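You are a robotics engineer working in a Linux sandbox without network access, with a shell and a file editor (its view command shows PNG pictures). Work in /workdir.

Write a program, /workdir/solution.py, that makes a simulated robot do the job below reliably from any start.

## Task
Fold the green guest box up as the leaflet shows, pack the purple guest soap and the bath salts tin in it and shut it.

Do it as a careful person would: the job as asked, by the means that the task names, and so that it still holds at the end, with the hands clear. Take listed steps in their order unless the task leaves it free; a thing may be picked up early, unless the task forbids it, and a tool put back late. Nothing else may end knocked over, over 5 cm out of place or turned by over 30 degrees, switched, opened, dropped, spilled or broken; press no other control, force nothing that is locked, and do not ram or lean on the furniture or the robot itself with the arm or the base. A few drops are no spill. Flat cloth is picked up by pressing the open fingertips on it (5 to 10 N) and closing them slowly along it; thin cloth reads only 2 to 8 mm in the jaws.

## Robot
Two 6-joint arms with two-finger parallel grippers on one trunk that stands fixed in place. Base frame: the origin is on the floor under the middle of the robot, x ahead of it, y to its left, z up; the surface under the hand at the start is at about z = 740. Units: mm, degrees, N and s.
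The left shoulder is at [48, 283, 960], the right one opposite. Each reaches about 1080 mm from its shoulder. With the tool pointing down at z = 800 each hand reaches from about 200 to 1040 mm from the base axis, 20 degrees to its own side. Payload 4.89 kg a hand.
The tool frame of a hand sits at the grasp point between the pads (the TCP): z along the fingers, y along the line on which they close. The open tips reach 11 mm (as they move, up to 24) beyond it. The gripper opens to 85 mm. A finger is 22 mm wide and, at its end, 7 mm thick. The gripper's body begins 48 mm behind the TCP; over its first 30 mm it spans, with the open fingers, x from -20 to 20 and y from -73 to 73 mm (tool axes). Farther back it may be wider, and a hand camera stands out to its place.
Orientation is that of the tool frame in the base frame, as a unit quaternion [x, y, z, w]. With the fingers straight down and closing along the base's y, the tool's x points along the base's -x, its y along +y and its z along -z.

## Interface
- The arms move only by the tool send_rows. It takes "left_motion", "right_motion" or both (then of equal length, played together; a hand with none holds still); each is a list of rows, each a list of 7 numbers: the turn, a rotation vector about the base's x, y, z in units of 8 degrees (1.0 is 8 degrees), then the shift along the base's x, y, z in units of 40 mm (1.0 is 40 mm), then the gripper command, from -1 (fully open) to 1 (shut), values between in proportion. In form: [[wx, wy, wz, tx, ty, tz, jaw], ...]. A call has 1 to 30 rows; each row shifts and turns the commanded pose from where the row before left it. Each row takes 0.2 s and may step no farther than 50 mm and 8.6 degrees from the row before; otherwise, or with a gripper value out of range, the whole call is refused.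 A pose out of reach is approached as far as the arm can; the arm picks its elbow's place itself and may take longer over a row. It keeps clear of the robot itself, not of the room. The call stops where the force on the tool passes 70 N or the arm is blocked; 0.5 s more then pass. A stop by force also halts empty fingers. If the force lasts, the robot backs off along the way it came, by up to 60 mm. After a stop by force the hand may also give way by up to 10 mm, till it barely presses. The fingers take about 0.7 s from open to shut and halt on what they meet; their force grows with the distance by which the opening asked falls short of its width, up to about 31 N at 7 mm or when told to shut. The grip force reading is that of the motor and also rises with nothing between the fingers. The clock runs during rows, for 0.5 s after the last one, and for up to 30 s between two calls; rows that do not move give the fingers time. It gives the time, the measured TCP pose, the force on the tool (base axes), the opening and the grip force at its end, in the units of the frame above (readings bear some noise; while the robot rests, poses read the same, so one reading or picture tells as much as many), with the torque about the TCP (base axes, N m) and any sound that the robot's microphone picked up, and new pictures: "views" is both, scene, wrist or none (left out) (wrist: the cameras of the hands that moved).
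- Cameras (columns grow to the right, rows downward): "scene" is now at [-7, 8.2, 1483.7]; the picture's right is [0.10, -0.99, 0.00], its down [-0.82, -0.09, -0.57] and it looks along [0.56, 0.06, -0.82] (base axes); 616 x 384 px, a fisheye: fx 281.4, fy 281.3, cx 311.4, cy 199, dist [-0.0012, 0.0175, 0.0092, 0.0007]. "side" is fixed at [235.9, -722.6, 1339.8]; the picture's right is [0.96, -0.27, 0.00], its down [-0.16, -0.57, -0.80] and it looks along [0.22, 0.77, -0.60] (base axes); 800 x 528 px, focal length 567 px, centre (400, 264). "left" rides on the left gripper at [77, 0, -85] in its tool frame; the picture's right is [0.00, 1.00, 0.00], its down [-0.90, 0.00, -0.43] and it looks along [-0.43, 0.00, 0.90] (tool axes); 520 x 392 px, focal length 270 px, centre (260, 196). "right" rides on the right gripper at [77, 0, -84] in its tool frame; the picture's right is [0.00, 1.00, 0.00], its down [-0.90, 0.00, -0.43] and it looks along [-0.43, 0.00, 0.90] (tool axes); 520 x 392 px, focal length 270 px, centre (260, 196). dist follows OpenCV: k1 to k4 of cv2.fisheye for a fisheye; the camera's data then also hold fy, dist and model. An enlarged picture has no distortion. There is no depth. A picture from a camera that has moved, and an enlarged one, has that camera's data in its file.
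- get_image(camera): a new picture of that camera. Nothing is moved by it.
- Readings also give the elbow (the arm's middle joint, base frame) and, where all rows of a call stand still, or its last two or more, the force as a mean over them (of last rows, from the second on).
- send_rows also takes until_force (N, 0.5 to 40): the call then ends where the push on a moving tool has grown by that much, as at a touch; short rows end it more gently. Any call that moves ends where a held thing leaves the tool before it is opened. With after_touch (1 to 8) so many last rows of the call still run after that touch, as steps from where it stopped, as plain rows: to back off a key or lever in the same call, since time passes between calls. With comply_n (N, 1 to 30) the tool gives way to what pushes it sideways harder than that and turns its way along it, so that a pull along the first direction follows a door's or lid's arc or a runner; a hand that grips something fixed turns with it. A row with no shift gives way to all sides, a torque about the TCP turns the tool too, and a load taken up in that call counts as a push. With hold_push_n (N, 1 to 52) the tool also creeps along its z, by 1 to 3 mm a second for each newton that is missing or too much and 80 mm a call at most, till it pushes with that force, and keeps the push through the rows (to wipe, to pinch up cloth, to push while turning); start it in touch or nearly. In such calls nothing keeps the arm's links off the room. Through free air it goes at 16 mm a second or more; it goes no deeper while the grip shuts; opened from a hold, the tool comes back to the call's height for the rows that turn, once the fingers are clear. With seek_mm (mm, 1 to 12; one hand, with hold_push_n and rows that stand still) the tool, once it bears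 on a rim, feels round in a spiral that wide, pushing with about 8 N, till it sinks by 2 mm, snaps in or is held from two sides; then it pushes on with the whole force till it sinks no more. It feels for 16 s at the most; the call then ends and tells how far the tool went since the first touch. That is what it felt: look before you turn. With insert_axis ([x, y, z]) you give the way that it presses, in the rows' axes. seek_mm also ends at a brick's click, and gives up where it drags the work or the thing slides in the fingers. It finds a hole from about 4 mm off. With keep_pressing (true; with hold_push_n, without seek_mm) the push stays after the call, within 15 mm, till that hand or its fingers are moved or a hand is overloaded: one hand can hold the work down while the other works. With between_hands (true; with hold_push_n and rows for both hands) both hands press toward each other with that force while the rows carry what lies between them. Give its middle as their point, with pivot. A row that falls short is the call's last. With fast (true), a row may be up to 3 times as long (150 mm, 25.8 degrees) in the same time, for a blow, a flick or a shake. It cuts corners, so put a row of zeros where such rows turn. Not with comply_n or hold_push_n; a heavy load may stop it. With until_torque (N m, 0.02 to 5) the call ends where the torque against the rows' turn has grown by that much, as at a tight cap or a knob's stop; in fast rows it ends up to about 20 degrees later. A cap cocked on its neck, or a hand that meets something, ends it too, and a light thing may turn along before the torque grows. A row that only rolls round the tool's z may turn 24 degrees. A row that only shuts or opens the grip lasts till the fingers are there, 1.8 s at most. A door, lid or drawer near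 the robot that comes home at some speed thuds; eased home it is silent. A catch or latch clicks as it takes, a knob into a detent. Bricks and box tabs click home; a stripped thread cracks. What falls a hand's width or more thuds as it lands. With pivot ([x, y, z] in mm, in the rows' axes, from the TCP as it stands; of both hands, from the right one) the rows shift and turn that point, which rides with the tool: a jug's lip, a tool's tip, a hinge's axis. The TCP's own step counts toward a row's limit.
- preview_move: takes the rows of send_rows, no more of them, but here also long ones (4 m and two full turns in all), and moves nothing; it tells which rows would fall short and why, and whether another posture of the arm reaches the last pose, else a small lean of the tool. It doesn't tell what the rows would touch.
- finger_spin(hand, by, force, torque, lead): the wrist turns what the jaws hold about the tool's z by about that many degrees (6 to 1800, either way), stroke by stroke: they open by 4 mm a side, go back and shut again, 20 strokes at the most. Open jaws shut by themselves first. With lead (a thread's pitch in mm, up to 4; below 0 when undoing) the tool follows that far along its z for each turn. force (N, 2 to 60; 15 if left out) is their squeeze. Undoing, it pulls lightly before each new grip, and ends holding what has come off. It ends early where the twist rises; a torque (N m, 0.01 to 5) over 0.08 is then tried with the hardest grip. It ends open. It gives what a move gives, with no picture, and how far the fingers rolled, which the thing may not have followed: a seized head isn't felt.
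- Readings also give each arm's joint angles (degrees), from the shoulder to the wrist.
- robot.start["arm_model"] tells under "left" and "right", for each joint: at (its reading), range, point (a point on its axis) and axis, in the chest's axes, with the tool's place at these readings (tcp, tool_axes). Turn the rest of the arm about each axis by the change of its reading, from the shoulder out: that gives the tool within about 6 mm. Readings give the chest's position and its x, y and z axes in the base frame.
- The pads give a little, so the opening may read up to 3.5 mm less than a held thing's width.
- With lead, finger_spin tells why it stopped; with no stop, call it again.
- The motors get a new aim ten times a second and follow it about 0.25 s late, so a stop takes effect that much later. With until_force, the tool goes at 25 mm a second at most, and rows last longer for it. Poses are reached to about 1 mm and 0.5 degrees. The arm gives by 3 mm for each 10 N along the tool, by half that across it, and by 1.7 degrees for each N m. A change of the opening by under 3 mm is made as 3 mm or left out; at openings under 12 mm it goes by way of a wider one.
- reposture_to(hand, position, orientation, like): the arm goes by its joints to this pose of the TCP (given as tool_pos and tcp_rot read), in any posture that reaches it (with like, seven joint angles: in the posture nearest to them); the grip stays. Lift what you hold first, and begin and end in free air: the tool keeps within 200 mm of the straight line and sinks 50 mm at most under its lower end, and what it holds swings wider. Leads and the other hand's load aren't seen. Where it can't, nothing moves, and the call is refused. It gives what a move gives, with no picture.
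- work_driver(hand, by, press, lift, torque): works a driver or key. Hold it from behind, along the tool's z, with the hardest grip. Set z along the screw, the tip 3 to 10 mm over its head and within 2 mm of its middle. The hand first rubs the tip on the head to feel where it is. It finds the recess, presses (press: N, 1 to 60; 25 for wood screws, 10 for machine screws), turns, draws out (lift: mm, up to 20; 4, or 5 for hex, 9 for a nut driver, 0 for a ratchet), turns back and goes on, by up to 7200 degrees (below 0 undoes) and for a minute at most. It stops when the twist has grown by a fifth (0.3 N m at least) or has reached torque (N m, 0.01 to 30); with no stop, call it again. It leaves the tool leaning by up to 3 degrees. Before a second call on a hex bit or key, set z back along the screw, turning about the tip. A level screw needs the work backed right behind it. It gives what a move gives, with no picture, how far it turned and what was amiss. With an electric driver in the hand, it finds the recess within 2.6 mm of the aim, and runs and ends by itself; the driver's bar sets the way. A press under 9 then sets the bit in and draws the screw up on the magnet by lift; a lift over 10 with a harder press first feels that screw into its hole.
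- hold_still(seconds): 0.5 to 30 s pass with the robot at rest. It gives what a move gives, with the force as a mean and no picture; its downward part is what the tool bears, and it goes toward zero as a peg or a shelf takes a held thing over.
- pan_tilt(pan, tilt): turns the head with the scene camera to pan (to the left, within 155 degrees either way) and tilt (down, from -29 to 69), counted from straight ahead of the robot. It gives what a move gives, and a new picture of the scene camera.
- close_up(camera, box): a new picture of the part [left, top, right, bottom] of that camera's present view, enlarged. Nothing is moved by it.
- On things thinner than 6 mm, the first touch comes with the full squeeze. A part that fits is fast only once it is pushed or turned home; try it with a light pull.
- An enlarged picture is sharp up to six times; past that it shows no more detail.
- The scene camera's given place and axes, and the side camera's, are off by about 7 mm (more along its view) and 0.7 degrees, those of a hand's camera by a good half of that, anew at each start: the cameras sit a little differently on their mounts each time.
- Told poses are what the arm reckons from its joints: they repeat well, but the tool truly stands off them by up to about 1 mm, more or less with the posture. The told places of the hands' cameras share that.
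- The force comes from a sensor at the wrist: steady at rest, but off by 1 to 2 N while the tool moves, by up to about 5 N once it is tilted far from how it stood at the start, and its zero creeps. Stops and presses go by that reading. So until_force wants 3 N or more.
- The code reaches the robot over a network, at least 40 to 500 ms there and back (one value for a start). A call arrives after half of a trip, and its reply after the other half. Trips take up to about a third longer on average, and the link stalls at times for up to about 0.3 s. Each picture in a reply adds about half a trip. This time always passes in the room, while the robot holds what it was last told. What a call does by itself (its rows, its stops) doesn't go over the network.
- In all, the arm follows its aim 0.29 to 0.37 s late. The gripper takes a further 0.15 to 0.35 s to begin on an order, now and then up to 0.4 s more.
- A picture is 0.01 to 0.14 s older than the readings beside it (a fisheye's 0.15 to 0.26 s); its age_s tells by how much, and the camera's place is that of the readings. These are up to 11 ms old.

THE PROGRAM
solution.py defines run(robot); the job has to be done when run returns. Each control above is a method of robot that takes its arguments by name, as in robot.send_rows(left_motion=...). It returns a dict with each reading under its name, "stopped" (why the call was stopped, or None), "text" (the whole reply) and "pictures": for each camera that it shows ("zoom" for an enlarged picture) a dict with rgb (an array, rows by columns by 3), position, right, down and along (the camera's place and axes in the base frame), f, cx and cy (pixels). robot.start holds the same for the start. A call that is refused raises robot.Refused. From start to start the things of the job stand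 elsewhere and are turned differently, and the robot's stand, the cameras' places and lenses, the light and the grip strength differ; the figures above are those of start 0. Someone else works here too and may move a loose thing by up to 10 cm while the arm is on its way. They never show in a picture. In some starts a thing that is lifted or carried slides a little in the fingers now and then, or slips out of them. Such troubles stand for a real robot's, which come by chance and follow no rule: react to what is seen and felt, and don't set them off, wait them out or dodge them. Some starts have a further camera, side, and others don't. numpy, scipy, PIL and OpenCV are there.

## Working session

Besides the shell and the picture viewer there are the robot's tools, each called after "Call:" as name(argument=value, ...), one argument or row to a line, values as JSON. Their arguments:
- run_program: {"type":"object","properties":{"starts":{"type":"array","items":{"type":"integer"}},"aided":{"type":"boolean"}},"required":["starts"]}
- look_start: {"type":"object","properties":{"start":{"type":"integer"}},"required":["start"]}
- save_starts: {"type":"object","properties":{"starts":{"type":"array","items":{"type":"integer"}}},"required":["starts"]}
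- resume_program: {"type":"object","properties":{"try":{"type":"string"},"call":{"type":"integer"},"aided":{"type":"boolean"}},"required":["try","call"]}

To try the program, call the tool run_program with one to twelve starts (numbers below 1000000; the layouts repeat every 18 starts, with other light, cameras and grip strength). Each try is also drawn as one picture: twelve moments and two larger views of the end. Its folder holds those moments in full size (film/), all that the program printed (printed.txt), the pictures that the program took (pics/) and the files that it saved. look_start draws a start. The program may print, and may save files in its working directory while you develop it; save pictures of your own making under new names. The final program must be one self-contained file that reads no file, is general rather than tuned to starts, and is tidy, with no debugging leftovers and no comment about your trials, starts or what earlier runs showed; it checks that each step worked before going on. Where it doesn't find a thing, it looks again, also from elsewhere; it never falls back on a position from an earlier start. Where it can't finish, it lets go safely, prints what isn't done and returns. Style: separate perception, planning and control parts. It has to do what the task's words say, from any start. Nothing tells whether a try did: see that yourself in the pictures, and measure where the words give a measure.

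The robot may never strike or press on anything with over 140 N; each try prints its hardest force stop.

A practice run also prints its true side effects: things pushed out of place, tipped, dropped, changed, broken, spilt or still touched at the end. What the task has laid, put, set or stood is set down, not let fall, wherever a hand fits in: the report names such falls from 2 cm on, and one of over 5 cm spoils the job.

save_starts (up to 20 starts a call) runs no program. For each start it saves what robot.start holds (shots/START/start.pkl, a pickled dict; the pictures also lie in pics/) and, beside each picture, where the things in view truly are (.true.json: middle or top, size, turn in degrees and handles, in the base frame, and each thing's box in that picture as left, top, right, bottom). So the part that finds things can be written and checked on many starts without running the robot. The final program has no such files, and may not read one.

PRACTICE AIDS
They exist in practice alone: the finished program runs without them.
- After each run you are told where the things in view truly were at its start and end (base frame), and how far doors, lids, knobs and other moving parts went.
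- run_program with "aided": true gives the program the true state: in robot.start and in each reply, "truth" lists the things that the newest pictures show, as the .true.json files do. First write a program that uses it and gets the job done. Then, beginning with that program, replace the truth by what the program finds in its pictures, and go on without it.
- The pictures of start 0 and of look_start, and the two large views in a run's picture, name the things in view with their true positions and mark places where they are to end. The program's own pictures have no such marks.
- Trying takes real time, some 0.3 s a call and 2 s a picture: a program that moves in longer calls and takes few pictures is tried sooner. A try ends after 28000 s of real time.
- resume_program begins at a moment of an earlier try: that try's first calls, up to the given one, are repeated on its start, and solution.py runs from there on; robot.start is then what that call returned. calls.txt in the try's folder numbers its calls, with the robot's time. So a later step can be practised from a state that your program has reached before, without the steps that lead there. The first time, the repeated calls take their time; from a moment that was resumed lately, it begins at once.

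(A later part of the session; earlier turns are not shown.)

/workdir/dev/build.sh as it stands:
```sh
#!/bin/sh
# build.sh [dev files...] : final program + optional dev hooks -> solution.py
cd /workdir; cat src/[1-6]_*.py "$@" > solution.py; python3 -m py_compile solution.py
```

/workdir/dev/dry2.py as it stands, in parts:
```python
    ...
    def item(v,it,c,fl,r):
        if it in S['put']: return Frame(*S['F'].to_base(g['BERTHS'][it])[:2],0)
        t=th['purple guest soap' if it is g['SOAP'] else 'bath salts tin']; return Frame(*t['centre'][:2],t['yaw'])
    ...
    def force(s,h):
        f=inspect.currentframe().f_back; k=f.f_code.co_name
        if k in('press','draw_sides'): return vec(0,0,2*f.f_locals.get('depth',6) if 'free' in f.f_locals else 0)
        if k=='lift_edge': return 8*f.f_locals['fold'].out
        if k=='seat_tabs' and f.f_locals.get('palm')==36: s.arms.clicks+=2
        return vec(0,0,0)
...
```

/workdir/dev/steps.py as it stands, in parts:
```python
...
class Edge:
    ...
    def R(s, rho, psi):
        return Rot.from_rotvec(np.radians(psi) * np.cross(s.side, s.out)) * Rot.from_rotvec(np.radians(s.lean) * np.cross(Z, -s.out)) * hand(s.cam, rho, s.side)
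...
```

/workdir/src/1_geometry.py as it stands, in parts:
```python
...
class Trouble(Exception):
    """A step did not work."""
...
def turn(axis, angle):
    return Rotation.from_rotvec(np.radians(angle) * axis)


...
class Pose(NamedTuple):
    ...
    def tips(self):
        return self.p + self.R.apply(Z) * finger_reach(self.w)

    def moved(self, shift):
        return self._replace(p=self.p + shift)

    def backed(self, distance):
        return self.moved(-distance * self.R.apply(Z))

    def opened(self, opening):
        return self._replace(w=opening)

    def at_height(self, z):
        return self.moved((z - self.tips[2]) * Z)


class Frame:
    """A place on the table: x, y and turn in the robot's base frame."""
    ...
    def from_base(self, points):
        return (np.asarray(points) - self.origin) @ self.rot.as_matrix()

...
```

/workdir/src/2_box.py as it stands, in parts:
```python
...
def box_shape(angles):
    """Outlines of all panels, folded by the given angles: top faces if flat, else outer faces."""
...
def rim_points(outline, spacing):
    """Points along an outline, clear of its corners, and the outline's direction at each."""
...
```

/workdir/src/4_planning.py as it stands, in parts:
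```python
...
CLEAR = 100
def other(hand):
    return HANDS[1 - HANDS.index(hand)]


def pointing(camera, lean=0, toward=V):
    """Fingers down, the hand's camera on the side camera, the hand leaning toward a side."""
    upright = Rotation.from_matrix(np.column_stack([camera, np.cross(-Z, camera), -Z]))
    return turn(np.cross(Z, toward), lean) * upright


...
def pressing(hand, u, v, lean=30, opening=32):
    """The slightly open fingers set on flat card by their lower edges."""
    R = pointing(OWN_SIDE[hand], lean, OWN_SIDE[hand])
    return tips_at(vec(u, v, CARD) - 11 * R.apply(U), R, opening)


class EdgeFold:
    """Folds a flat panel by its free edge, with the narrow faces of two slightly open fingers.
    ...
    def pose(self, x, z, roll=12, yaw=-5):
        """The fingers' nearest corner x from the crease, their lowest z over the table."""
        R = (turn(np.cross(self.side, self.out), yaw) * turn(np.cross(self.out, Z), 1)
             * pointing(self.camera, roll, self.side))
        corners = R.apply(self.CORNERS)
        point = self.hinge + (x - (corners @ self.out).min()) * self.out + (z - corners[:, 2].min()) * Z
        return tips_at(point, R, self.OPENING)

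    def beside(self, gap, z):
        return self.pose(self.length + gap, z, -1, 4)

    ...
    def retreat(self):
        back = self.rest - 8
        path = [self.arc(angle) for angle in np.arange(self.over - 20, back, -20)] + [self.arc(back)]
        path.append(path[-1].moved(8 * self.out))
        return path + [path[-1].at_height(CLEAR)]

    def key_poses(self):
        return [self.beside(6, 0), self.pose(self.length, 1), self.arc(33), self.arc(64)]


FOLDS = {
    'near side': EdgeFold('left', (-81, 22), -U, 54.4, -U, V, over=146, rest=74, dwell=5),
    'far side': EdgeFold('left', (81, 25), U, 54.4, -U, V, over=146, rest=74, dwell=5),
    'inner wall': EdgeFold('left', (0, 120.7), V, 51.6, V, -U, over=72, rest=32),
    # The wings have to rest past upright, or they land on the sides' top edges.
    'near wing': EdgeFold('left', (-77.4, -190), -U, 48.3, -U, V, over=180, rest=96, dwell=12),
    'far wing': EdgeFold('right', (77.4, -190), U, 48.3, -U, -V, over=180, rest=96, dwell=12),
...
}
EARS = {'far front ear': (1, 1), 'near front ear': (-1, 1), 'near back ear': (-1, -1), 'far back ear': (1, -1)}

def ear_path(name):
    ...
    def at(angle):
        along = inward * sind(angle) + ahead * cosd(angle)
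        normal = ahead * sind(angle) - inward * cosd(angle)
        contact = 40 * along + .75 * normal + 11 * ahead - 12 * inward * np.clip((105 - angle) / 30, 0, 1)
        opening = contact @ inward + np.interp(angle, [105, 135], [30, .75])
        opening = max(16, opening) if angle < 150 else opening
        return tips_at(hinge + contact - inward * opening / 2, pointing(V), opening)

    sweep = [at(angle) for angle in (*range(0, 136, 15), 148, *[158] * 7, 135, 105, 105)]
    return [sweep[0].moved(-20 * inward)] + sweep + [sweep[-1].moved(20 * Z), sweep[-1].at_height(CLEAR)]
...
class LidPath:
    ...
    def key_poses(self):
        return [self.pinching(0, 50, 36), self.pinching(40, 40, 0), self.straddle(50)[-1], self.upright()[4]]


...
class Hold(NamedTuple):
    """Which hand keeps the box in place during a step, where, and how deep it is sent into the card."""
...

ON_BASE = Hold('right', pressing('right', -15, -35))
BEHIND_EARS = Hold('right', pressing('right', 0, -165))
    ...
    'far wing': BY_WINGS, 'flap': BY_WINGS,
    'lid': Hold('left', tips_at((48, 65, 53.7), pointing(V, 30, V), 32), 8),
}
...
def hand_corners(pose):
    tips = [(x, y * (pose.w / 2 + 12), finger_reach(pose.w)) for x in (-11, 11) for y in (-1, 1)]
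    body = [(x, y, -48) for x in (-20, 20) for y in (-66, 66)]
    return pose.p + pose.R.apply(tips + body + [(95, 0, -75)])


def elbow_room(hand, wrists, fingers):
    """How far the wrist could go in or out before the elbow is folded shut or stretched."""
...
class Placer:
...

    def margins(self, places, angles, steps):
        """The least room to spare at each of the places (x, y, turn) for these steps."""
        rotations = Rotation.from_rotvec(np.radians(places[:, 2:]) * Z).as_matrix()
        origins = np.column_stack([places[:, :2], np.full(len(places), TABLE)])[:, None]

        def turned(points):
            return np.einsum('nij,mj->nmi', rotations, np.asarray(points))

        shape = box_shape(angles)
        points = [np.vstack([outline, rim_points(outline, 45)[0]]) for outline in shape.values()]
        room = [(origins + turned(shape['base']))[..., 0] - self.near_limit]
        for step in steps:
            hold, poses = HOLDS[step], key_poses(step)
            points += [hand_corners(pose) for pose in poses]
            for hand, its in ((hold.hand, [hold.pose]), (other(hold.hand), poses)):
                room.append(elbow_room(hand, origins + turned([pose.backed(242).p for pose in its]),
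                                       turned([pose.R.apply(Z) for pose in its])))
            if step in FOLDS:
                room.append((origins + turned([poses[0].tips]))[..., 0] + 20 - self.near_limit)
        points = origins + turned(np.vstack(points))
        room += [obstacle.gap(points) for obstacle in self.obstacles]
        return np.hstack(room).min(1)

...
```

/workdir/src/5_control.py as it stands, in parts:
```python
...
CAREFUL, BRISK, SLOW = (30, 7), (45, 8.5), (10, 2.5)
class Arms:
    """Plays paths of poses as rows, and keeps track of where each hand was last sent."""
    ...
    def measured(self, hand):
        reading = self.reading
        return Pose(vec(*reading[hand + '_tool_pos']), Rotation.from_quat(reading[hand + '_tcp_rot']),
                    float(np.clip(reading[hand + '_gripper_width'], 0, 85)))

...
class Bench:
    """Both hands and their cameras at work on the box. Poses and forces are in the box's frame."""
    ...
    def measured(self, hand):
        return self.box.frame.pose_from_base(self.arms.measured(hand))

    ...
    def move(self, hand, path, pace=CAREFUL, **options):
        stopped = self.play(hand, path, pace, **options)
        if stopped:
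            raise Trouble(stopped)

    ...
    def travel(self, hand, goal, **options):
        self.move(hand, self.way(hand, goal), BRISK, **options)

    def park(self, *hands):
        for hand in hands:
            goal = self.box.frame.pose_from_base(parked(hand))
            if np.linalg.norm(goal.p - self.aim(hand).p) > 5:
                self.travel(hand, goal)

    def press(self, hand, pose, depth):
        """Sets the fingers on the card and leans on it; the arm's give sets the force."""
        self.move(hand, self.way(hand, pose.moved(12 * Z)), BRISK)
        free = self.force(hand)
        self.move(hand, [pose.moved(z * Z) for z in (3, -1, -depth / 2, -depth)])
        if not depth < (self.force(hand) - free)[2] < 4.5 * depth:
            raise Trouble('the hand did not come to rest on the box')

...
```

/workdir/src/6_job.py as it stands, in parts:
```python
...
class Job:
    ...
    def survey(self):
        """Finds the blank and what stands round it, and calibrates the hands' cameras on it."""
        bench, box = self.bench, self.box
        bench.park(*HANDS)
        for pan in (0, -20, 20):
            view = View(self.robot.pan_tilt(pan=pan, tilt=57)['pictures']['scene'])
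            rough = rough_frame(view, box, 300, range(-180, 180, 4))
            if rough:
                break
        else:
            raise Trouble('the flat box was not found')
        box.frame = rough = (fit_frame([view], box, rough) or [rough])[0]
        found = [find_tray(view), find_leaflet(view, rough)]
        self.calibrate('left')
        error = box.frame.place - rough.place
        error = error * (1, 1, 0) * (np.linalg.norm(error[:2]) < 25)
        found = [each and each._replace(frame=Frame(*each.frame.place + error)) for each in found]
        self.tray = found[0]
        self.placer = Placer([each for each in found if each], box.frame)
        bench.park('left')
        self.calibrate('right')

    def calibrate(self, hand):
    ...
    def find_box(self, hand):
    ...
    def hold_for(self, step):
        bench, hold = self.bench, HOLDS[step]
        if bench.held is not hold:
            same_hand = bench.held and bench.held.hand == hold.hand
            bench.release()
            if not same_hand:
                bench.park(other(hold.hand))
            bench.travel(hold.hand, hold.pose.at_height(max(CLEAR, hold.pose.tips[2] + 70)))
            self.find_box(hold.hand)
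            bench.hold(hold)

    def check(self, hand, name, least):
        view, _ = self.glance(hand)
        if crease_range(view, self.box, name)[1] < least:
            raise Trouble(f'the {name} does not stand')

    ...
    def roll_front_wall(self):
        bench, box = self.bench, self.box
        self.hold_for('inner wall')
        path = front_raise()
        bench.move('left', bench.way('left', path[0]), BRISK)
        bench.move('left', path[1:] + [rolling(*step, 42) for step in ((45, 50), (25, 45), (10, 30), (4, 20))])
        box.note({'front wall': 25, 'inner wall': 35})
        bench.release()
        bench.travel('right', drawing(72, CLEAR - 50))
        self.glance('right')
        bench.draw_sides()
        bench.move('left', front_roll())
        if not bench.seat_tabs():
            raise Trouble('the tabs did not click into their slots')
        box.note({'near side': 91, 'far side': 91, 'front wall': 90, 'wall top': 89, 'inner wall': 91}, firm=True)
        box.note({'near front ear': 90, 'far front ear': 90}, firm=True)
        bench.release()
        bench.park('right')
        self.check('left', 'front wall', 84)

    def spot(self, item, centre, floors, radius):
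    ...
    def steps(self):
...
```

```bash
cd /workdir && python3 - <<'EOF'
p='src/4_planning.py'; s=open(p).read()
s=s.replace("EdgeFold('left', (-81, 22), -U, 54.4, -U, V,","EdgeFold('right', (-81, 30), -U, 54.4, -U, V,")
s=s.replace("EdgeFold('left', (81, 25), U, 54.4, -U, V,","EdgeFold('right', (81, -25), U, 54.4, -U, -V,")
s=s.replace("EdgeFold('left', (-77.4, -190), -U, 48.3, -U, V,","EdgeFold('right', (-77.4, -190), -U, 48.3, -U, V,")
s=s.replace("EARS = {'far front ear': (1, 1), 'near front ear': (-1, 1), 'near back ear': (-1, -1), 'far back ear': (1, -1)}",
"EARS = {'near back ear': (-1, -1), 'far back ear': (1, -1), 'near front ear': (-1, 1), 'far front ear': (1, 1)}")
s=s.replace("pointing(V), opening)\n\n    sweep","pointing(ahead), opening)\n\n    sweep")
old=s[s.index("ON_BASE = Hold"):s.index("    'lid': Hold(")]
new='''LEFT_ON_BASE = Hold('left', pressing('left', -15, 35))
RIGHT_ON_BASE = Hold('right', pressing('right', 0, -12, opening=24))
LEFT_ON_LID = Hold('left', pressing('left', 0, -133, lean=25))
HOLDS = {
    'near side': Hold('left', pressing('left', 52, 35)), 'far side': LEFT_ON_BASE,
    'near back ear': LEFT_ON_BASE, 'far back ear': LEFT_ON_BASE,
    'near front ear': RIGHT_ON_BASE, 'far front ear': RIGHT_ON_BASE, 'inner wall': RIGHT_ON_BASE,
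    'near wing': Hold('left', pressing('left', 50, -150, lean=25)), 'far wing': LEFT_ON_LID, 'flap': LEFT_ON_LID,
'''
s=s.replace(old,new)
old=s[s.index("    def margins(self"):]
new='''    def rooms(self, places, angles, steps):
        """Room to spare at each place (x, y, turn): for the box alone, then up to each of the steps."""
        rotations = Rotation.from_rotvec(np.radians(places[:, 2:]) * Z).as_matrix()
        origins = np.column_stack([places[:, :2], np.full(len(places), TABLE)])[:, None]

        def turned(points):
            return np.einsum('nij,mj->nmi', rotations, np.asarray(points))

        def gaps(points):
            return [obstacle.gap(origins + turned(np.vstack(points))) for obstacle in self.obstacles]

        def from_edge(points):
            return (origins + turned(points))[..., 0] - self.near_limit

        shape = box_shape(angles)
        rooms = [[from_edge(shape['base'])] + gaps([*shape.values(), *(rim_points(o, 45)[0] for o in shape.values())])]
        for step in steps:
            hold, poses = HOLDS[step], key_poses(step)
            rooms.append(gaps([hand_corners(pose) for pose in poses]))
            for hand, its in ((hold.hand, [hold.pose]), (other(hold.hand), poses)):
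                rooms[-1].append(elbow_room(hand, origins + turned([pose.backed(242).p for pose in its]),
                                            turned([pose.R.apply(Z) for pose in its])))
            if step in FOLDS:
                rooms[-1].append(from_edge([poses[0].tips]) + 20)
        return np.minimum.accumulate([np.hstack(room).min(1) for room in rooms])

    def better_place(self, box, steps):
        """A place nearby with room for the first step and as many more as may be; None if the box may stay."""
        here = box.frame.place
        now = self.rooms(here[None], box.angles, steps[:1])[1, 0] if abs(here[2]) < 32 else -100
        if now > 5:
            return None
        grid = np.meshgrid(self.home[0] + np.arange(-60, 101, 6), self.home[1] + np.arange(-120, 161, 20),
                           np.arange(-12, 28, 3))
        places = np.stack(grid, -1).reshape(-1, 3)
        rooms = np.minimum(self.rooms(places, box.angles, steps)[1:],
                           self.rooms((places + here) / 2, box.angles, []) + 15)
        way = np.linalg.norm((places - here) * (1, 1, 2), axis=1)
        best = np.argmax(2 * np.minimum(rooms[0], 16) + np.clip(rooms, 0, 16).sum(0) / 4 - .08 * way)
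        return Frame(*places[best]) if rooms[0, best] > now + 4 else None
'''
s=s.replace(old,new)
open(p,'w').write(s)
p='src/6_job.py'; s=open(p).read()
s=s.replace('''        self.calibrate('left')
        error''','''        self.calibrate('right')
        error''').replace('''        bench.park('left')
        self.calibrate('right')
''','''        bench.park('right')
        self.calibrate('left')
''')
open(p,'w').write(s)
EOF
(V=1 python3 dev/dry2.py 0 1 2 3 4 5 6 7 8 > /tmp/a.txt 2>&1 & V=1 python3 dev/dry2.py 9 10 11 12 13 14 15 16 17 > /tmp/b.txt 2>&1; wait); cat /tmp/a.txt /tmp/b.txt | cut -c1-330 | sed 's/#[0-9]*shut_lid:[12][0-9]([a-z/0-9]*)//g; s/table 34[^;]*;//' | grep -v "^   leaflet\|^   joint"
```

```text
0 [439. -79.  -1.] t=313 joint 5 near wing/right j2; arms -6 far side/w3/link; leaflet 29 far side/right f1; 
   arms #18far side:21(link/link2) #20far side:10(link/w3) #21far side:10(link/w3) #23far side:-6(w3/link) #72near wing:10(link/link) #75far wing:11(link/link) #76far wing:11(link/link) #78far wing:7(w3/link) #83far wing:20(link/link)    #124shut_lid
1 [ 392. -130.    3.] t=333 joint 4 shut_lid/right j2; arms 7 far wing/w3/link; leaflet 19 far wing/right f1;  far side:[-12.   0. -15.] near wing:[ 18. 100.   9.]
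   arms #18far side:21(link/link2) #83near wing:10(link/link) #86far wing:11(link/link) #87far wing:11(link/link) #89far wing:7(w3/link) #94far wing:20(link/link)    
2 [343. -28.  -6.] t=329 joint 4 shut_lid/right j2; arms -6 far side/w3/link; leaflet 25 far wing/right f-1;  near side:[  6. -20.  -0.] near wing:[30. 40.  6.]
   arms #23far side:21(link/link2) #25far side:10(link/w3) #26far side:10(link/w3) #28far side:-6(w3/link) #82near wing:10(link/link) #85far wing:11(link/link) #86far wing:11(link/link) #88far wing:7(w3/link) #93far wing:20(link/link)    #134shut_lid
3 [ 394. -116.   27.] t=313 joint 8 near wing/right j2; arms -6 far side/w3/link; leaflet 14 far wing/right f-1; 
   arms #18far side:21(link/link2) #20far side:10(link/w3) #21far side:10(link/w3) #23far side:-6(w3/link) #72near wing:10(link/link) #75far wing:11(link/link) #76far wing:11(link/link) #78far wing:7(w3/link) #83far wing:20(link/link)   
4 [ 408. -194.  -27.] t=321 joint 4 far back ear/right j2; arms -6 far side/w3/link; leaflet 45 inner wall/left f1;  near wing:[48.  0. 33.]
   arms #18far side:16(w2/w3) #20far side:10(link/w3) #21far side:10(link/w3) #23far side:-6(w3/link) #77near wing:10(link/link) #80far wing:11(link/link) #81far wing:11(link/link) #83far wing:7(w3/link) #88far wing:20(link/link)   
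5 [ 400. -186.    7.] t=330 joint 3 near wing/right j2; arms -6 far side/w3/link; leaflet 9 far wing/right f-1;  near back ear:[-24.  40.  20.]
   arms #18far side:21(link/link2) #20far side:10(link/w3) #21far side:10(link/w3) #23far side:-6(w3/link) #82near wing:10(link/link) #85far wing:11(link/link) #86far wing:11(link/link) #88far wing:7(w3/link) #93far wing:20(link/link)   
6 [ 362. -219.   19.] t=361 joint 3 far back ear/right j2; arms -6 far side/w3/link; leaflet 21 far side/right f-1;  near side:[ 48.  40. -25.] inner wall:[ -6. -40.   0.] near wing:[-42. 120.  33.] far wing:[-18.   0.  -6.]
   arms #23far side:21(link/link2) #25far side:10(link/w3) #26far side:10(link/w3) #28far side:-6(w3/link) #92near wing:10(link/link) #109far wing:20(link/link)   
7 [440. -99.   1.] t=313 joint 4 near wing/right j2; arms -6 far side/w3/link; leaflet 82 far side/right f1; 
   arms #18far side:21(link/link2) #20far side:10(link/w3) #21far side:10(link/w3) #23far side:-6(w3/link) #72near wing:10(link/link) #75far wing:11(link/link) #76far wing:11(link/link) #78far wing:7(w3/link) #83far wing:20(link/link)    #124shut_lid
8 [ 388. -210.   -9.] t=333 joint 4 near wing/right j2; arms -6 far side/w3/link; leaflet 10 far wing/right f-1;  near back ear:[-18.  80.  36.]
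   arms #18far side:21(link/link2) #20far side:10(link/w3) #21far side:10(link/w3) #23far side:-6(w3/link) #82near wing:10(link/link) #85far wing:11(link/link) #86far wing:11(link/link) #88far wing:7(w3/link) #93far wing:20(link/link)   
9 [401. -24.   8.] t=333 joint 7 shut_lid/right j2; arms -6 far side/w3/link; leaflet 13 far side/right f-1;  inner wall:[ 36. -20. -14.]
   arms #18far side:21(link/link2) #20far side:10(link/w3) #21far side:10(link/w3) #23far side:-6(w3/link) #82near wing:10(link/link) #85far wing:11(link/link) #86far wing:11(link/link) #88far wing:7(w3/link) #93far wing:20(link/link)    #134shut_lid
10 [365. -28. -15.] t=332 joint 3 near wing/right j2; arms -6 far side/w3/link; leaflet 62 far side/right f1;  flap:[18.  0. 15.]
   arms #18far side:14(w2/w3) #20far side:9(w2/w3) #21far side:9(w2/w3) #23far side:-6(w3/link) #72near wing:10(link/link) #75far wing:11(link/link) #76far wing:11(link/link) #78far wing:7(w3/link) #83far wing:20(link/link)    #134shut_lid:18(link/li
11 [430. -29. -27.] t=326 joint 3 flap/right j2; arms -19 far side/w1/w3; leaflet 43 inner wall/left f1;  lid:[ 0.  0. 21.]
   arms #17near side:25(w1/w3) #18far side:-11(w1/w3) #19far side:11(w1/w3) #20far side:-19(w1/w3) #21far side:-19(w1/w3) #22far side:-0(w1/w3) #23far side:-6(w3/link) #72near wing:10(link/link) #75far wing:11(link/link) #76far wing:11(link/link) #78far wing:7(w3/link) #83far wing:20(link/link)  #127shu
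12 [ 346. -151.   -5.] t=339 joint 5 far back ear/right j2; arms -6 far side/w3/link; leaflet 20 far wing/right f-1;  near back ear:[54.  0. -7.] near wing:[  6. 120.   9.]
   arms #18far side:21(link/link2) #20far side:10(link/w3) #21far side:10(link/w3) #23far side:-6(w3/link) #87near wing:10(link/link) #90far wing:11(link/link) #91far wing:11(link/link) #93far wing:7(w3/link) #98far wing:20(link/link)    #139shut_lid
13 [ 401. -231.   -7.] t=343 joint 4 near wing/right j2; arms -6 far side/w3/link; leaflet 24 far wing/right f-1;  near back ear:[ 0. 20. 31.] far wing:[-12.   0.  -6.]
   arms #18far side:21(link/link2) #20far side:10(link/w3) #21far side:10(link/w3) #23far side:-6(w3/link) #82near wing:10(link/link) #99far wing:20(link/link)   
14 [391. -32.  -1.] t=314 joint 4 near wing/right j2; arms -6 far side/w3/link; leaflet 30 far side/right f1; 
   arms #18far side:21(link/link2) #20far side:10(link/w3) #21far side:10(link/w3) #23far side:-6(w3/link) #72near wing:10(link/link) #75far wing:11(link/link) #76far wing:11(link/link) #78far wing:7(w3/link) #83far wing:20(link/link)    #124shut_lid
15 [400. -30.   0.] t=314 joint 5 near wing/right j2; arms -6 far side/w3/link; leaflet 24 far side/right f-1; 
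   arms #18far side:21(link/link2) #20far side:10(link/w3) #21far side:10(link/w3) #23far side:-6(w3/link) #72near wing:10(link/link) #75far wing:11(link/link) #76far wing:11(link/link) #78far wing:7(w3/link) #83far wing:20(link/link)    #124shut_lid
16 [ 343. -212.   17.] t=322 joint 5 near wing/right j2; arms -6 far side/w3/link; leaflet 18 far wing/right f-1;  near side:[  6. 140.  10.]
   arms #23far side:21(link/link2) #25far side:10(link/w3) #26far side:10(link/w3) #28far side:-6(w3/link) #77near wing:10(link/link) #80far wing:11(link/link) #81far wing:11(link/link) #83far wing:7(w3/link) #88far wing:20(link/link)   
17 [ 413. -187.   14.] t=319 joint 4 near wing/right j2; arms -6 far side/w3/link; leaflet 27 far wing/right f-1;  near wing:[6. 0. 4.]
   arms #18far side:21(link/link2) #20far side:10(link/w3) #21far side:10(link/w3) #23far side:-6(w3/link) #77near wing:10(link/link) #80far wing:11(link/link) #81far wing:11(link/link) #83far wing:7(w3/link) #88far wing:20(link/link)   
```

```bash
cd /workdir && df -h . | tail -1 && python3 - <<'EOF'
p='src/4_planning.py'; s=open(p).read()
old='''        path.append(path[-1].moved(8 * self.out))
        return path + [path[-1].at_height(CLEAR)]
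'''
new='''        away = path[-1].moved(8 * self.out)
        return path + [away, away.moved(20 * Z), self.beside(6, CLEAR)]
'''
assert old in s
s=s.replace(old,new)
s=s.replace("pressing('left', 50, -150, lean=25)","pressing('left', 52, -136, lean=30)")
open(p,'w').write(s)
EOF
cat > dev/hook.py <<'EOF'


# ================= DEV HOOK =================
import pickle, time, traceback
np.set_printoptions(precision=1, suppress=True, linewidth=200)
USE_TRUTH = True
def log(*a):
    with open('log.txt', 'a') as f: print(*a, file=f)
def fm(v, n=1): return '(' + ' '.join(f'{x + 0:.{n}f}'.replace('-0.0', '0') for x in v) + ')'
REF = {('green guest box', 'centre'): (0, 0), ('inside', 'top'): (0, -1.34), ('back wall', 'pivot'): (0, -62), ('front wall', 'pivot'): (0, 62), ('left side', 'pivot'): (81, 0), ('right side', 'pivot'): (-81, 0)}
FLAT = {'lid': ((0, -116.1), ['back wall']), 'lid flap': ((0, -232.95), ['back wall', 'lid']), 'left lid wing': ((77.4, -175.1), ['back wall', 'lid']), 'right lid wing': ((-77.4, -175.1), ['back wall', 'lid']),
        'wall top': ((0, 116.05), ['front wall']), 'inner wall': ((0, 120.7), ['front wall', 'wall top']), 'left back ear': ((108.7, -59.65), ['left side']), 'left front ear': ((108.7, 59.65), ['left side']),
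        'right back ear': ((-108.7, -59.65), ['right side']), 'right front ear': ((-108.7, 59.65), ['right side'])}
def mine(n): return n.replace('left', 'far').replace('right', 'near').replace('lid wing', 'wing').replace('lid flap', 'flap')
DEV = {'truth': {}, 'seen': {}, 'n': 0, 'step': '', 'bench': None}
def true_frame():
    seen = DEV['seen']; P = []; Q = []
    for (n, k), p in REF.items():
        if n in seen: P.append(p); Q.append(seen[n][k][:2])
    for n, (p, chain) in FLAT.items():
        if n in seen and all(abs(DEV['truth'].get(c, {'now': 9})['now']) < 3 for c in chain): P.append(p); Q.append(seen[n]['pivot'][:2])
    if len(P) < 2 or np.ptp(np.array(P), axis=0).max() < 50: return None
    P = np.array(P, float); Q = np.array(Q, float); p = P - P.mean(0); q = Q - Q.mean(0)
    a = np.degrees(np.arctan2((p[:, 0] * q[:, 1] - p[:, 1] * q[:, 0]).sum(), (p * q).sum()))
    return Frame(*(Q.mean(0) - turn(Z, a).apply([*P.mean(0), 0])[:2]), a)
def true_angles(src='truth'): return {mine(n): t['now'] for n, t in DEV[src].items() if 'now' in t}
def short(an): return ' '.join(''.join(w[0] for w in n.split()).upper() + f'={a:.0f}' for n, a in sorted(an.items()) if abs(a) > 1.5)
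class Spy:
    def __init__(s, robot): s.r = robot; s.start = robot.start; s.Refused = robot.Refused; s.note(robot.start)
    def note(s, r):
        if r.get('truth'):
            DEV['seen'] = {t['name'].replace('green guest box ', ''): t for t in r['truth']}; DEV['truth'].update(DEV['seen'])
    def __getattr__(s, k):
        def call(*a, **kw):
            r = getattr(s.r, k)(*a, **kw); DEV['n'] += 1; s.note(r); DEV['clock'] = r.get('clock', 0)
            b = DEV['bench']
            for cam, pic in (r.get('pictures') or {}).items():
                tf = true_frame()
                rec = dict(n=DEV['n'], step=DEV['step'], cam=cam, pic={**pic, 'rgb': cv2.imencode('.png', np.asarray(pic['rgb']))[1]}, angles=dict(b.box.angles), springy=set(b.box.springy), prior=b.box.frame.place,
                           true=tf and tf.place, true_angles=true_angles(), seen=DEV['seen'], mount=b.mounts.get(cam))
                with open('views.pkl', 'ab') as f: pickle.dump(rec, f)
            return r
        return call
_send = Arms.play
def _play(self, paths, *a, **kw):
    import sys
    f = sys._getframe(1)
    while f.f_code.co_name in ('play', 'move', 'travel', '_play'): f = f.f_back
    r = _send(self, paths, *a, **kw); b = DEV['bench']; msg = ''
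    for h in paths:
        m, c = b.measured(h), b.aim(h)
        msg += f" {h[0].upper()}{fm(m.tips)} e{fm(m.p - c.p)} F{fm(b.force(h), 0)} w{m.w:.1f}"
    extra = [l[:150] for l in self.reading['text'].split('\n') if l and not l.startswith(('clock', 'left', 'right', 'chest', 'head', 'stops so far'))]
    log(f"  #{DEV['n']} {f.f_code.co_name} t{DEV['clock']:.0f}{msg}", *extra)
    return r
Arms.play = _play
_locate = locate_box
def locate_box(view, box):
    t0 = time.process_time(); f = _locate(view, box); tf = true_frame()
    ref = tf or box.frame
    err = f and np.r_[ref.from_base(f.origin)[:2], f.place[2] - ref.place[2]]
    log(f"#{DEV['n']} LOC", 'FAIL' if f is None else ('err' if tf else 'moved') + fm(err), 'truemoved' + fm(np.r_[box.frame.from_base(tf.origin)[:2], tf.place[2] - box.frame.place[2]]) if tf else '', short(true_angles('seen')),
        *[f"TILT{t['tilt']}" for n, t in DEV['seen'].items() if n == 'green guest box' and t['tilt']], f'{time.process_time() - t0:.1f}s')
    if USE_TRUTH and tf and (f is None or np.abs(err * (1, 1, 2)).max() > 2.5): log('   used truth'); return tf
    return f
_range = crease_range
def crease_range(view, box, name, *a):
    r = _range(view, box, name, *a); t = true_angles().get(name)
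    log(f"#{DEV['n']} RANGE {name} {r} true {t}")
    return (t, t) if USE_TRUTH and t is not None else r
_item = find_item
def find_item(view, item, centre, floor, *a):
    f = _item(view, item, centre, floor, *a); t = DEV['seen'].get('purple guest soap' if item is SOAP else 'bath salts tin')
    log(f"#{DEV['n']} ITEM {item.name} floor {floor}", f and (fm(f.place - [*t['centre'][:2], t['yaw']]) if t else fm(f.place)), t and ('true', fm(DEV['bench'].box.frame.from_base(t['centre'])), t['tilt']))
    return f
_cal = Job.calibrate
def calibrate(self, hand):
    _cal(self, hand); tf = true_frame()
    log(f"#{DEV['n']} CAL {hand} mount", np.round(self.bench.mounts[hand], 2).tolist(), 'frame', fm(self.box.frame.place), tf and 'err' + fm(self.box.frame.place - tf.place))
Job.calibrate = calibrate
_drag = Bench.drag
def drag(self, hand, goal):
    log(f"#{DEV['n']} DRAG {hand}", fm(goal.place - self.box.frame.place)); _drag(self, hand, goal)
Bench.drag = drag
_attempt = Job.attempt
def attempt(self, action, tries=3):
    DEV['step'] = name = getattr(action, 'func', action).__name__ + ' ' + ' '.join(getattr(a, 'name', a) for a in getattr(action, 'args', []))
    DEV['bench'] = self.bench
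    def logged():
        log(f"#{DEV['n']} == {name} t{DEV.get('clock', 0):.0f}")
        with open('states.pkl', 'ab') as f:
            pickle.dump(dict(n=DEV['n'], step=name, place=self.box.frame.place, angles=dict(self.box.angles), springy=set(self.box.springy), mounts=dict(self.bench.mounts), clicks=self.bench.arms.clicks,
                             aim={h: (p.p, p.R.as_quat(), p.w) for h, p in self.bench.arms.aim.items()}, held=[k for k, v in HOLDS.items() if v is self.bench.held][:1],
                             obstacles=self.placer and [(o.frame.place, *o[1:]) for o in self.placer.obstacles], placer=self.placer and (self.placer.home, self.placer.near_limit)), f)
        try: action()
        except Exception as e:
            log(f"#{DEV['n']} !! {type(e).__name__} {e}", '' if isinstance(e, Trouble) else traceback.format_exc()); raise
    return _attempt(self, logged, tries)
Job.attempt = attempt
_run = run
def run(robot): _run(Spy(robot))
EOF
(V=1 python3 dev/dry2.py 0 4 6 > /tmp/a.txt 2>&1 & V=1 python3 dev/dry2.py 10 11 13 > /tmp/b.txt 2>&1; wait); cat /tmp/a.txt /tmp/b.txt | cut -c1-330 | sed 's/#[0-9]*shut_lid:[12][0-9]([a-z/0-9]*)//g; s/table 34[^;]*;//' | grep -v "^   leaflet\|^   joint"
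```

```text
/dev/vda        252G  1.9G   80G   3% /
0 [439. -79.  -1.] t=315 joint 5 near wing/right j2; arms 9 far side/w3/link2; leaflet 29 far side/right f1; 
   arms #18far side:21(link/link2) #23far side:9(w3/link2) #72near wing:18(link/link) #78far wing:21(w3/link) #83far wing:20(link/link)    
4 [ 408. -194.  -27.] t=323 joint 4 far back ear/right j2; arms 9 far side/w3/link2; leaflet 45 inner wall/left f1;  near wing:[48.  0. 33.]
   arms #18far side:16(w2/w3) #23far side:9(w3/link2) #77near wing:18(link/link) #83far wing:21(w3/link) #88far wing:20(link/link)   
6 [ 362. -219.   19.] t=362 joint 3 far back ear/right j2; arms 9 far side/w3/link2; leaflet 21 far side/right f-1;  near side:[ 48.  40. -25.] inner wall:[ -6. -40.   0.] near wing:[-42. 120.  33.] far wing:[-18.   0.  -6.]
   arms #23far side:21(link/link2) #28far side:9(w3/link2) #92near wing:18(link/link) #109far wing:20(link/link)   
10 [365. -28. -15.] t=334 joint 3 near wing/right j2; arms 9 far side/w3/link2; leaflet 62 far side/right f1;  flap:[18.  0. 15.]
   arms #18far side:14(w2/w3) #23far side:9(w3/link2) #72near wing:18(link/link) #78far wing:21(w3/link) #83far wing:20(link/link)    
11 [430. -29. -27.] t=328 joint 3 flap/right j2; arms -11 far side/w1/w3; leaflet 43 inner wall/left f1;  lid:[ 0.  0. 21.]
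   arms #17near side:25(w1/w3) #18far side:-11(w1/w3) #23far side:9(w3/link2) #72near wing:18(link/link) #78far wing:21(w3/link) #83far wing:20(link/link)    
13 [ 401. -231.   -7.] t=344 joint 4 near wing/right j2; arms 9 far side/w3/link2; leaflet 24 far wing/right f-1;  near back ear:[ 0. 20. 31.] far wing:[-12.   0.  -6.]
   arms #18far side:21(link/link2) #23far side:9(w3/link2) #82near wing:18(link/link) #99far wing:20(link/link)   
```

```bash
cd /workdir && python3 - <<'EOF'
p='src/4_planning.py'; s=open(p).read()
s=s.replace("(-81, 30), -U","(-81, 26), -U").replace("(81, -25), U","(81, -30), U").replace("pressing('left', -15, 35)","pressing('left', -15, 39)").replace("pressing('left', 52, 35)","pressing('left', 52, 39)")
open(p,'w').write(s)
p='src/6_job.py'; s=open(p).read()
old=s[s.index("        if bench.held is not hold:"):s.index("    def check(")]
new='''        if bench.held is hold:
            return
        if bench.held and bench.held.hand == hold.hand:
            bench.release(20)
            bench.hold(hold, 20)
            return
        bench.release()
        bench.park(other(hold.hand))
        bench.travel(hold.hand, hold.pose.at_height(max(CLEAR, hold.pose.tips[2] + 70)))
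        self.find_box(hold.hand)
        bench.hold(hold)

'''
s=s.replace(old,new)
open(p,'w').write(s)
p='src/5_control.py'; s=open(p).read()
old=s[s.index("    def press(self"):s.index("    def drag(self")]
new='''    def press(self, hand, pose, depth, height=CLEAR):
        """Sets the fingers on the card and leans on it; the arm's give sets the force."""
        self.move(hand, self.way(hand, pose.moved(12 * Z), height), BRISK)
        free = self.force(hand)
        self.move(hand, [pose.moved(z * Z) for z in (3, -1, -depth / 2, -depth)])
        if not depth < (self.force(hand) - free)[2] < 4.5 * depth:
            raise Trouble('the hand did not come to rest on the box')

    def lift_off(self, hand, height=CLEAR):
        pose = self.aim(hand)
        pose = pose.opened(min(85, pose.w + 4))
        self.move(hand, [pose.moved(6 * Z), pose.moved(14 * Z), pose.at_height(max(height, pose.tips[2] + 28))], BRISK)

    def hold(self, hold, height=CLEAR):
        self.press(*hold, height)
        self.held = hold

    def release(self, height=CLEAR):
        if self.held:
            hand, self.held = self.held.hand, None
            self.lift_off(hand, height)

'''
s=s.replace(old,new)
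open(p,'w').write(s)
EOF
(V=1 python3 dev/dry2.py 0 6 > /tmp/a.txt 2>&1 & V=1 python3 dev/dry2.py 11 2 > /tmp/b.txt 2>&1; wait); cat /tmp/a.txt /tmp/b.txt | cut -c1-330 | sed 's/#[0-9]*shut_lid:[12][0-9]([a-z/0-9]*)//g; s/table 34[^;]*;//' | grep -v "^   leaflet\|^   joint"
dev/build.sh dev/hook.py
```

```text
0 [439. -79.  -1.] t=312 joint 5 near wing/right j2; arms 12 shut_lid/link/link2; leaflet 30 inner wall/left f1; 
   arms #18far side:22(link/link2) #22far side:17(w3/link2) #71near wing:18(link/link) #76far wing:21(w3/link) #81far wing:20(link/link)    
6 [ 362. -219.   19.] t=361 joint 3 far back ear/right j2; arms 12 shut_lid/link/link2; leaflet 20 far side/right f-1;  near side:[ 48.  40. -25.] inner wall:[ -6. -40.   0.] near wing:[-42. 120.  33.] far wing:[-18.   0.  -6.]
   arms #23far side:22(link/link2) #27far side:17(w3/link2) #91near wing:18(link/link) #108far wing:20(link/link)   
11 [430. -29. -27.] t=325 joint 3 flap/right j2; arms -4 far side/w1/w3; leaflet 43 inner wall/left f1;  lid:[ 0.  0. 21.]
   arms #18far side:-4(w1/w3) #22far side:17(w3/link2) #71near wing:18(link/link) #76far wing:21(w3/link) #81far wing:20(link/link)    
2 [343. -28.  -6.] t=328 joint 4 shut_lid/right j2; arms 12 shut_lid/link/link2; leaflet 25 far wing/right f-1;  near side:[  6. -20.  -0.] near wing:[30. 40.  6.]
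   arms #23far side:22(link/link2) #27far side:17(w3/link2) #81near wing:18(link/link) #86far wing:21(w3/link) #91far wing:20(link/link)    
```

```bash
cd /workdir && sed -i 's/if abs(here\[2\]) < 32 else -100/if -18 < here[2] < 32 else -100/' src/4_planning.py && dev/build.sh dev/hook.py
```

```text
(no output)
```

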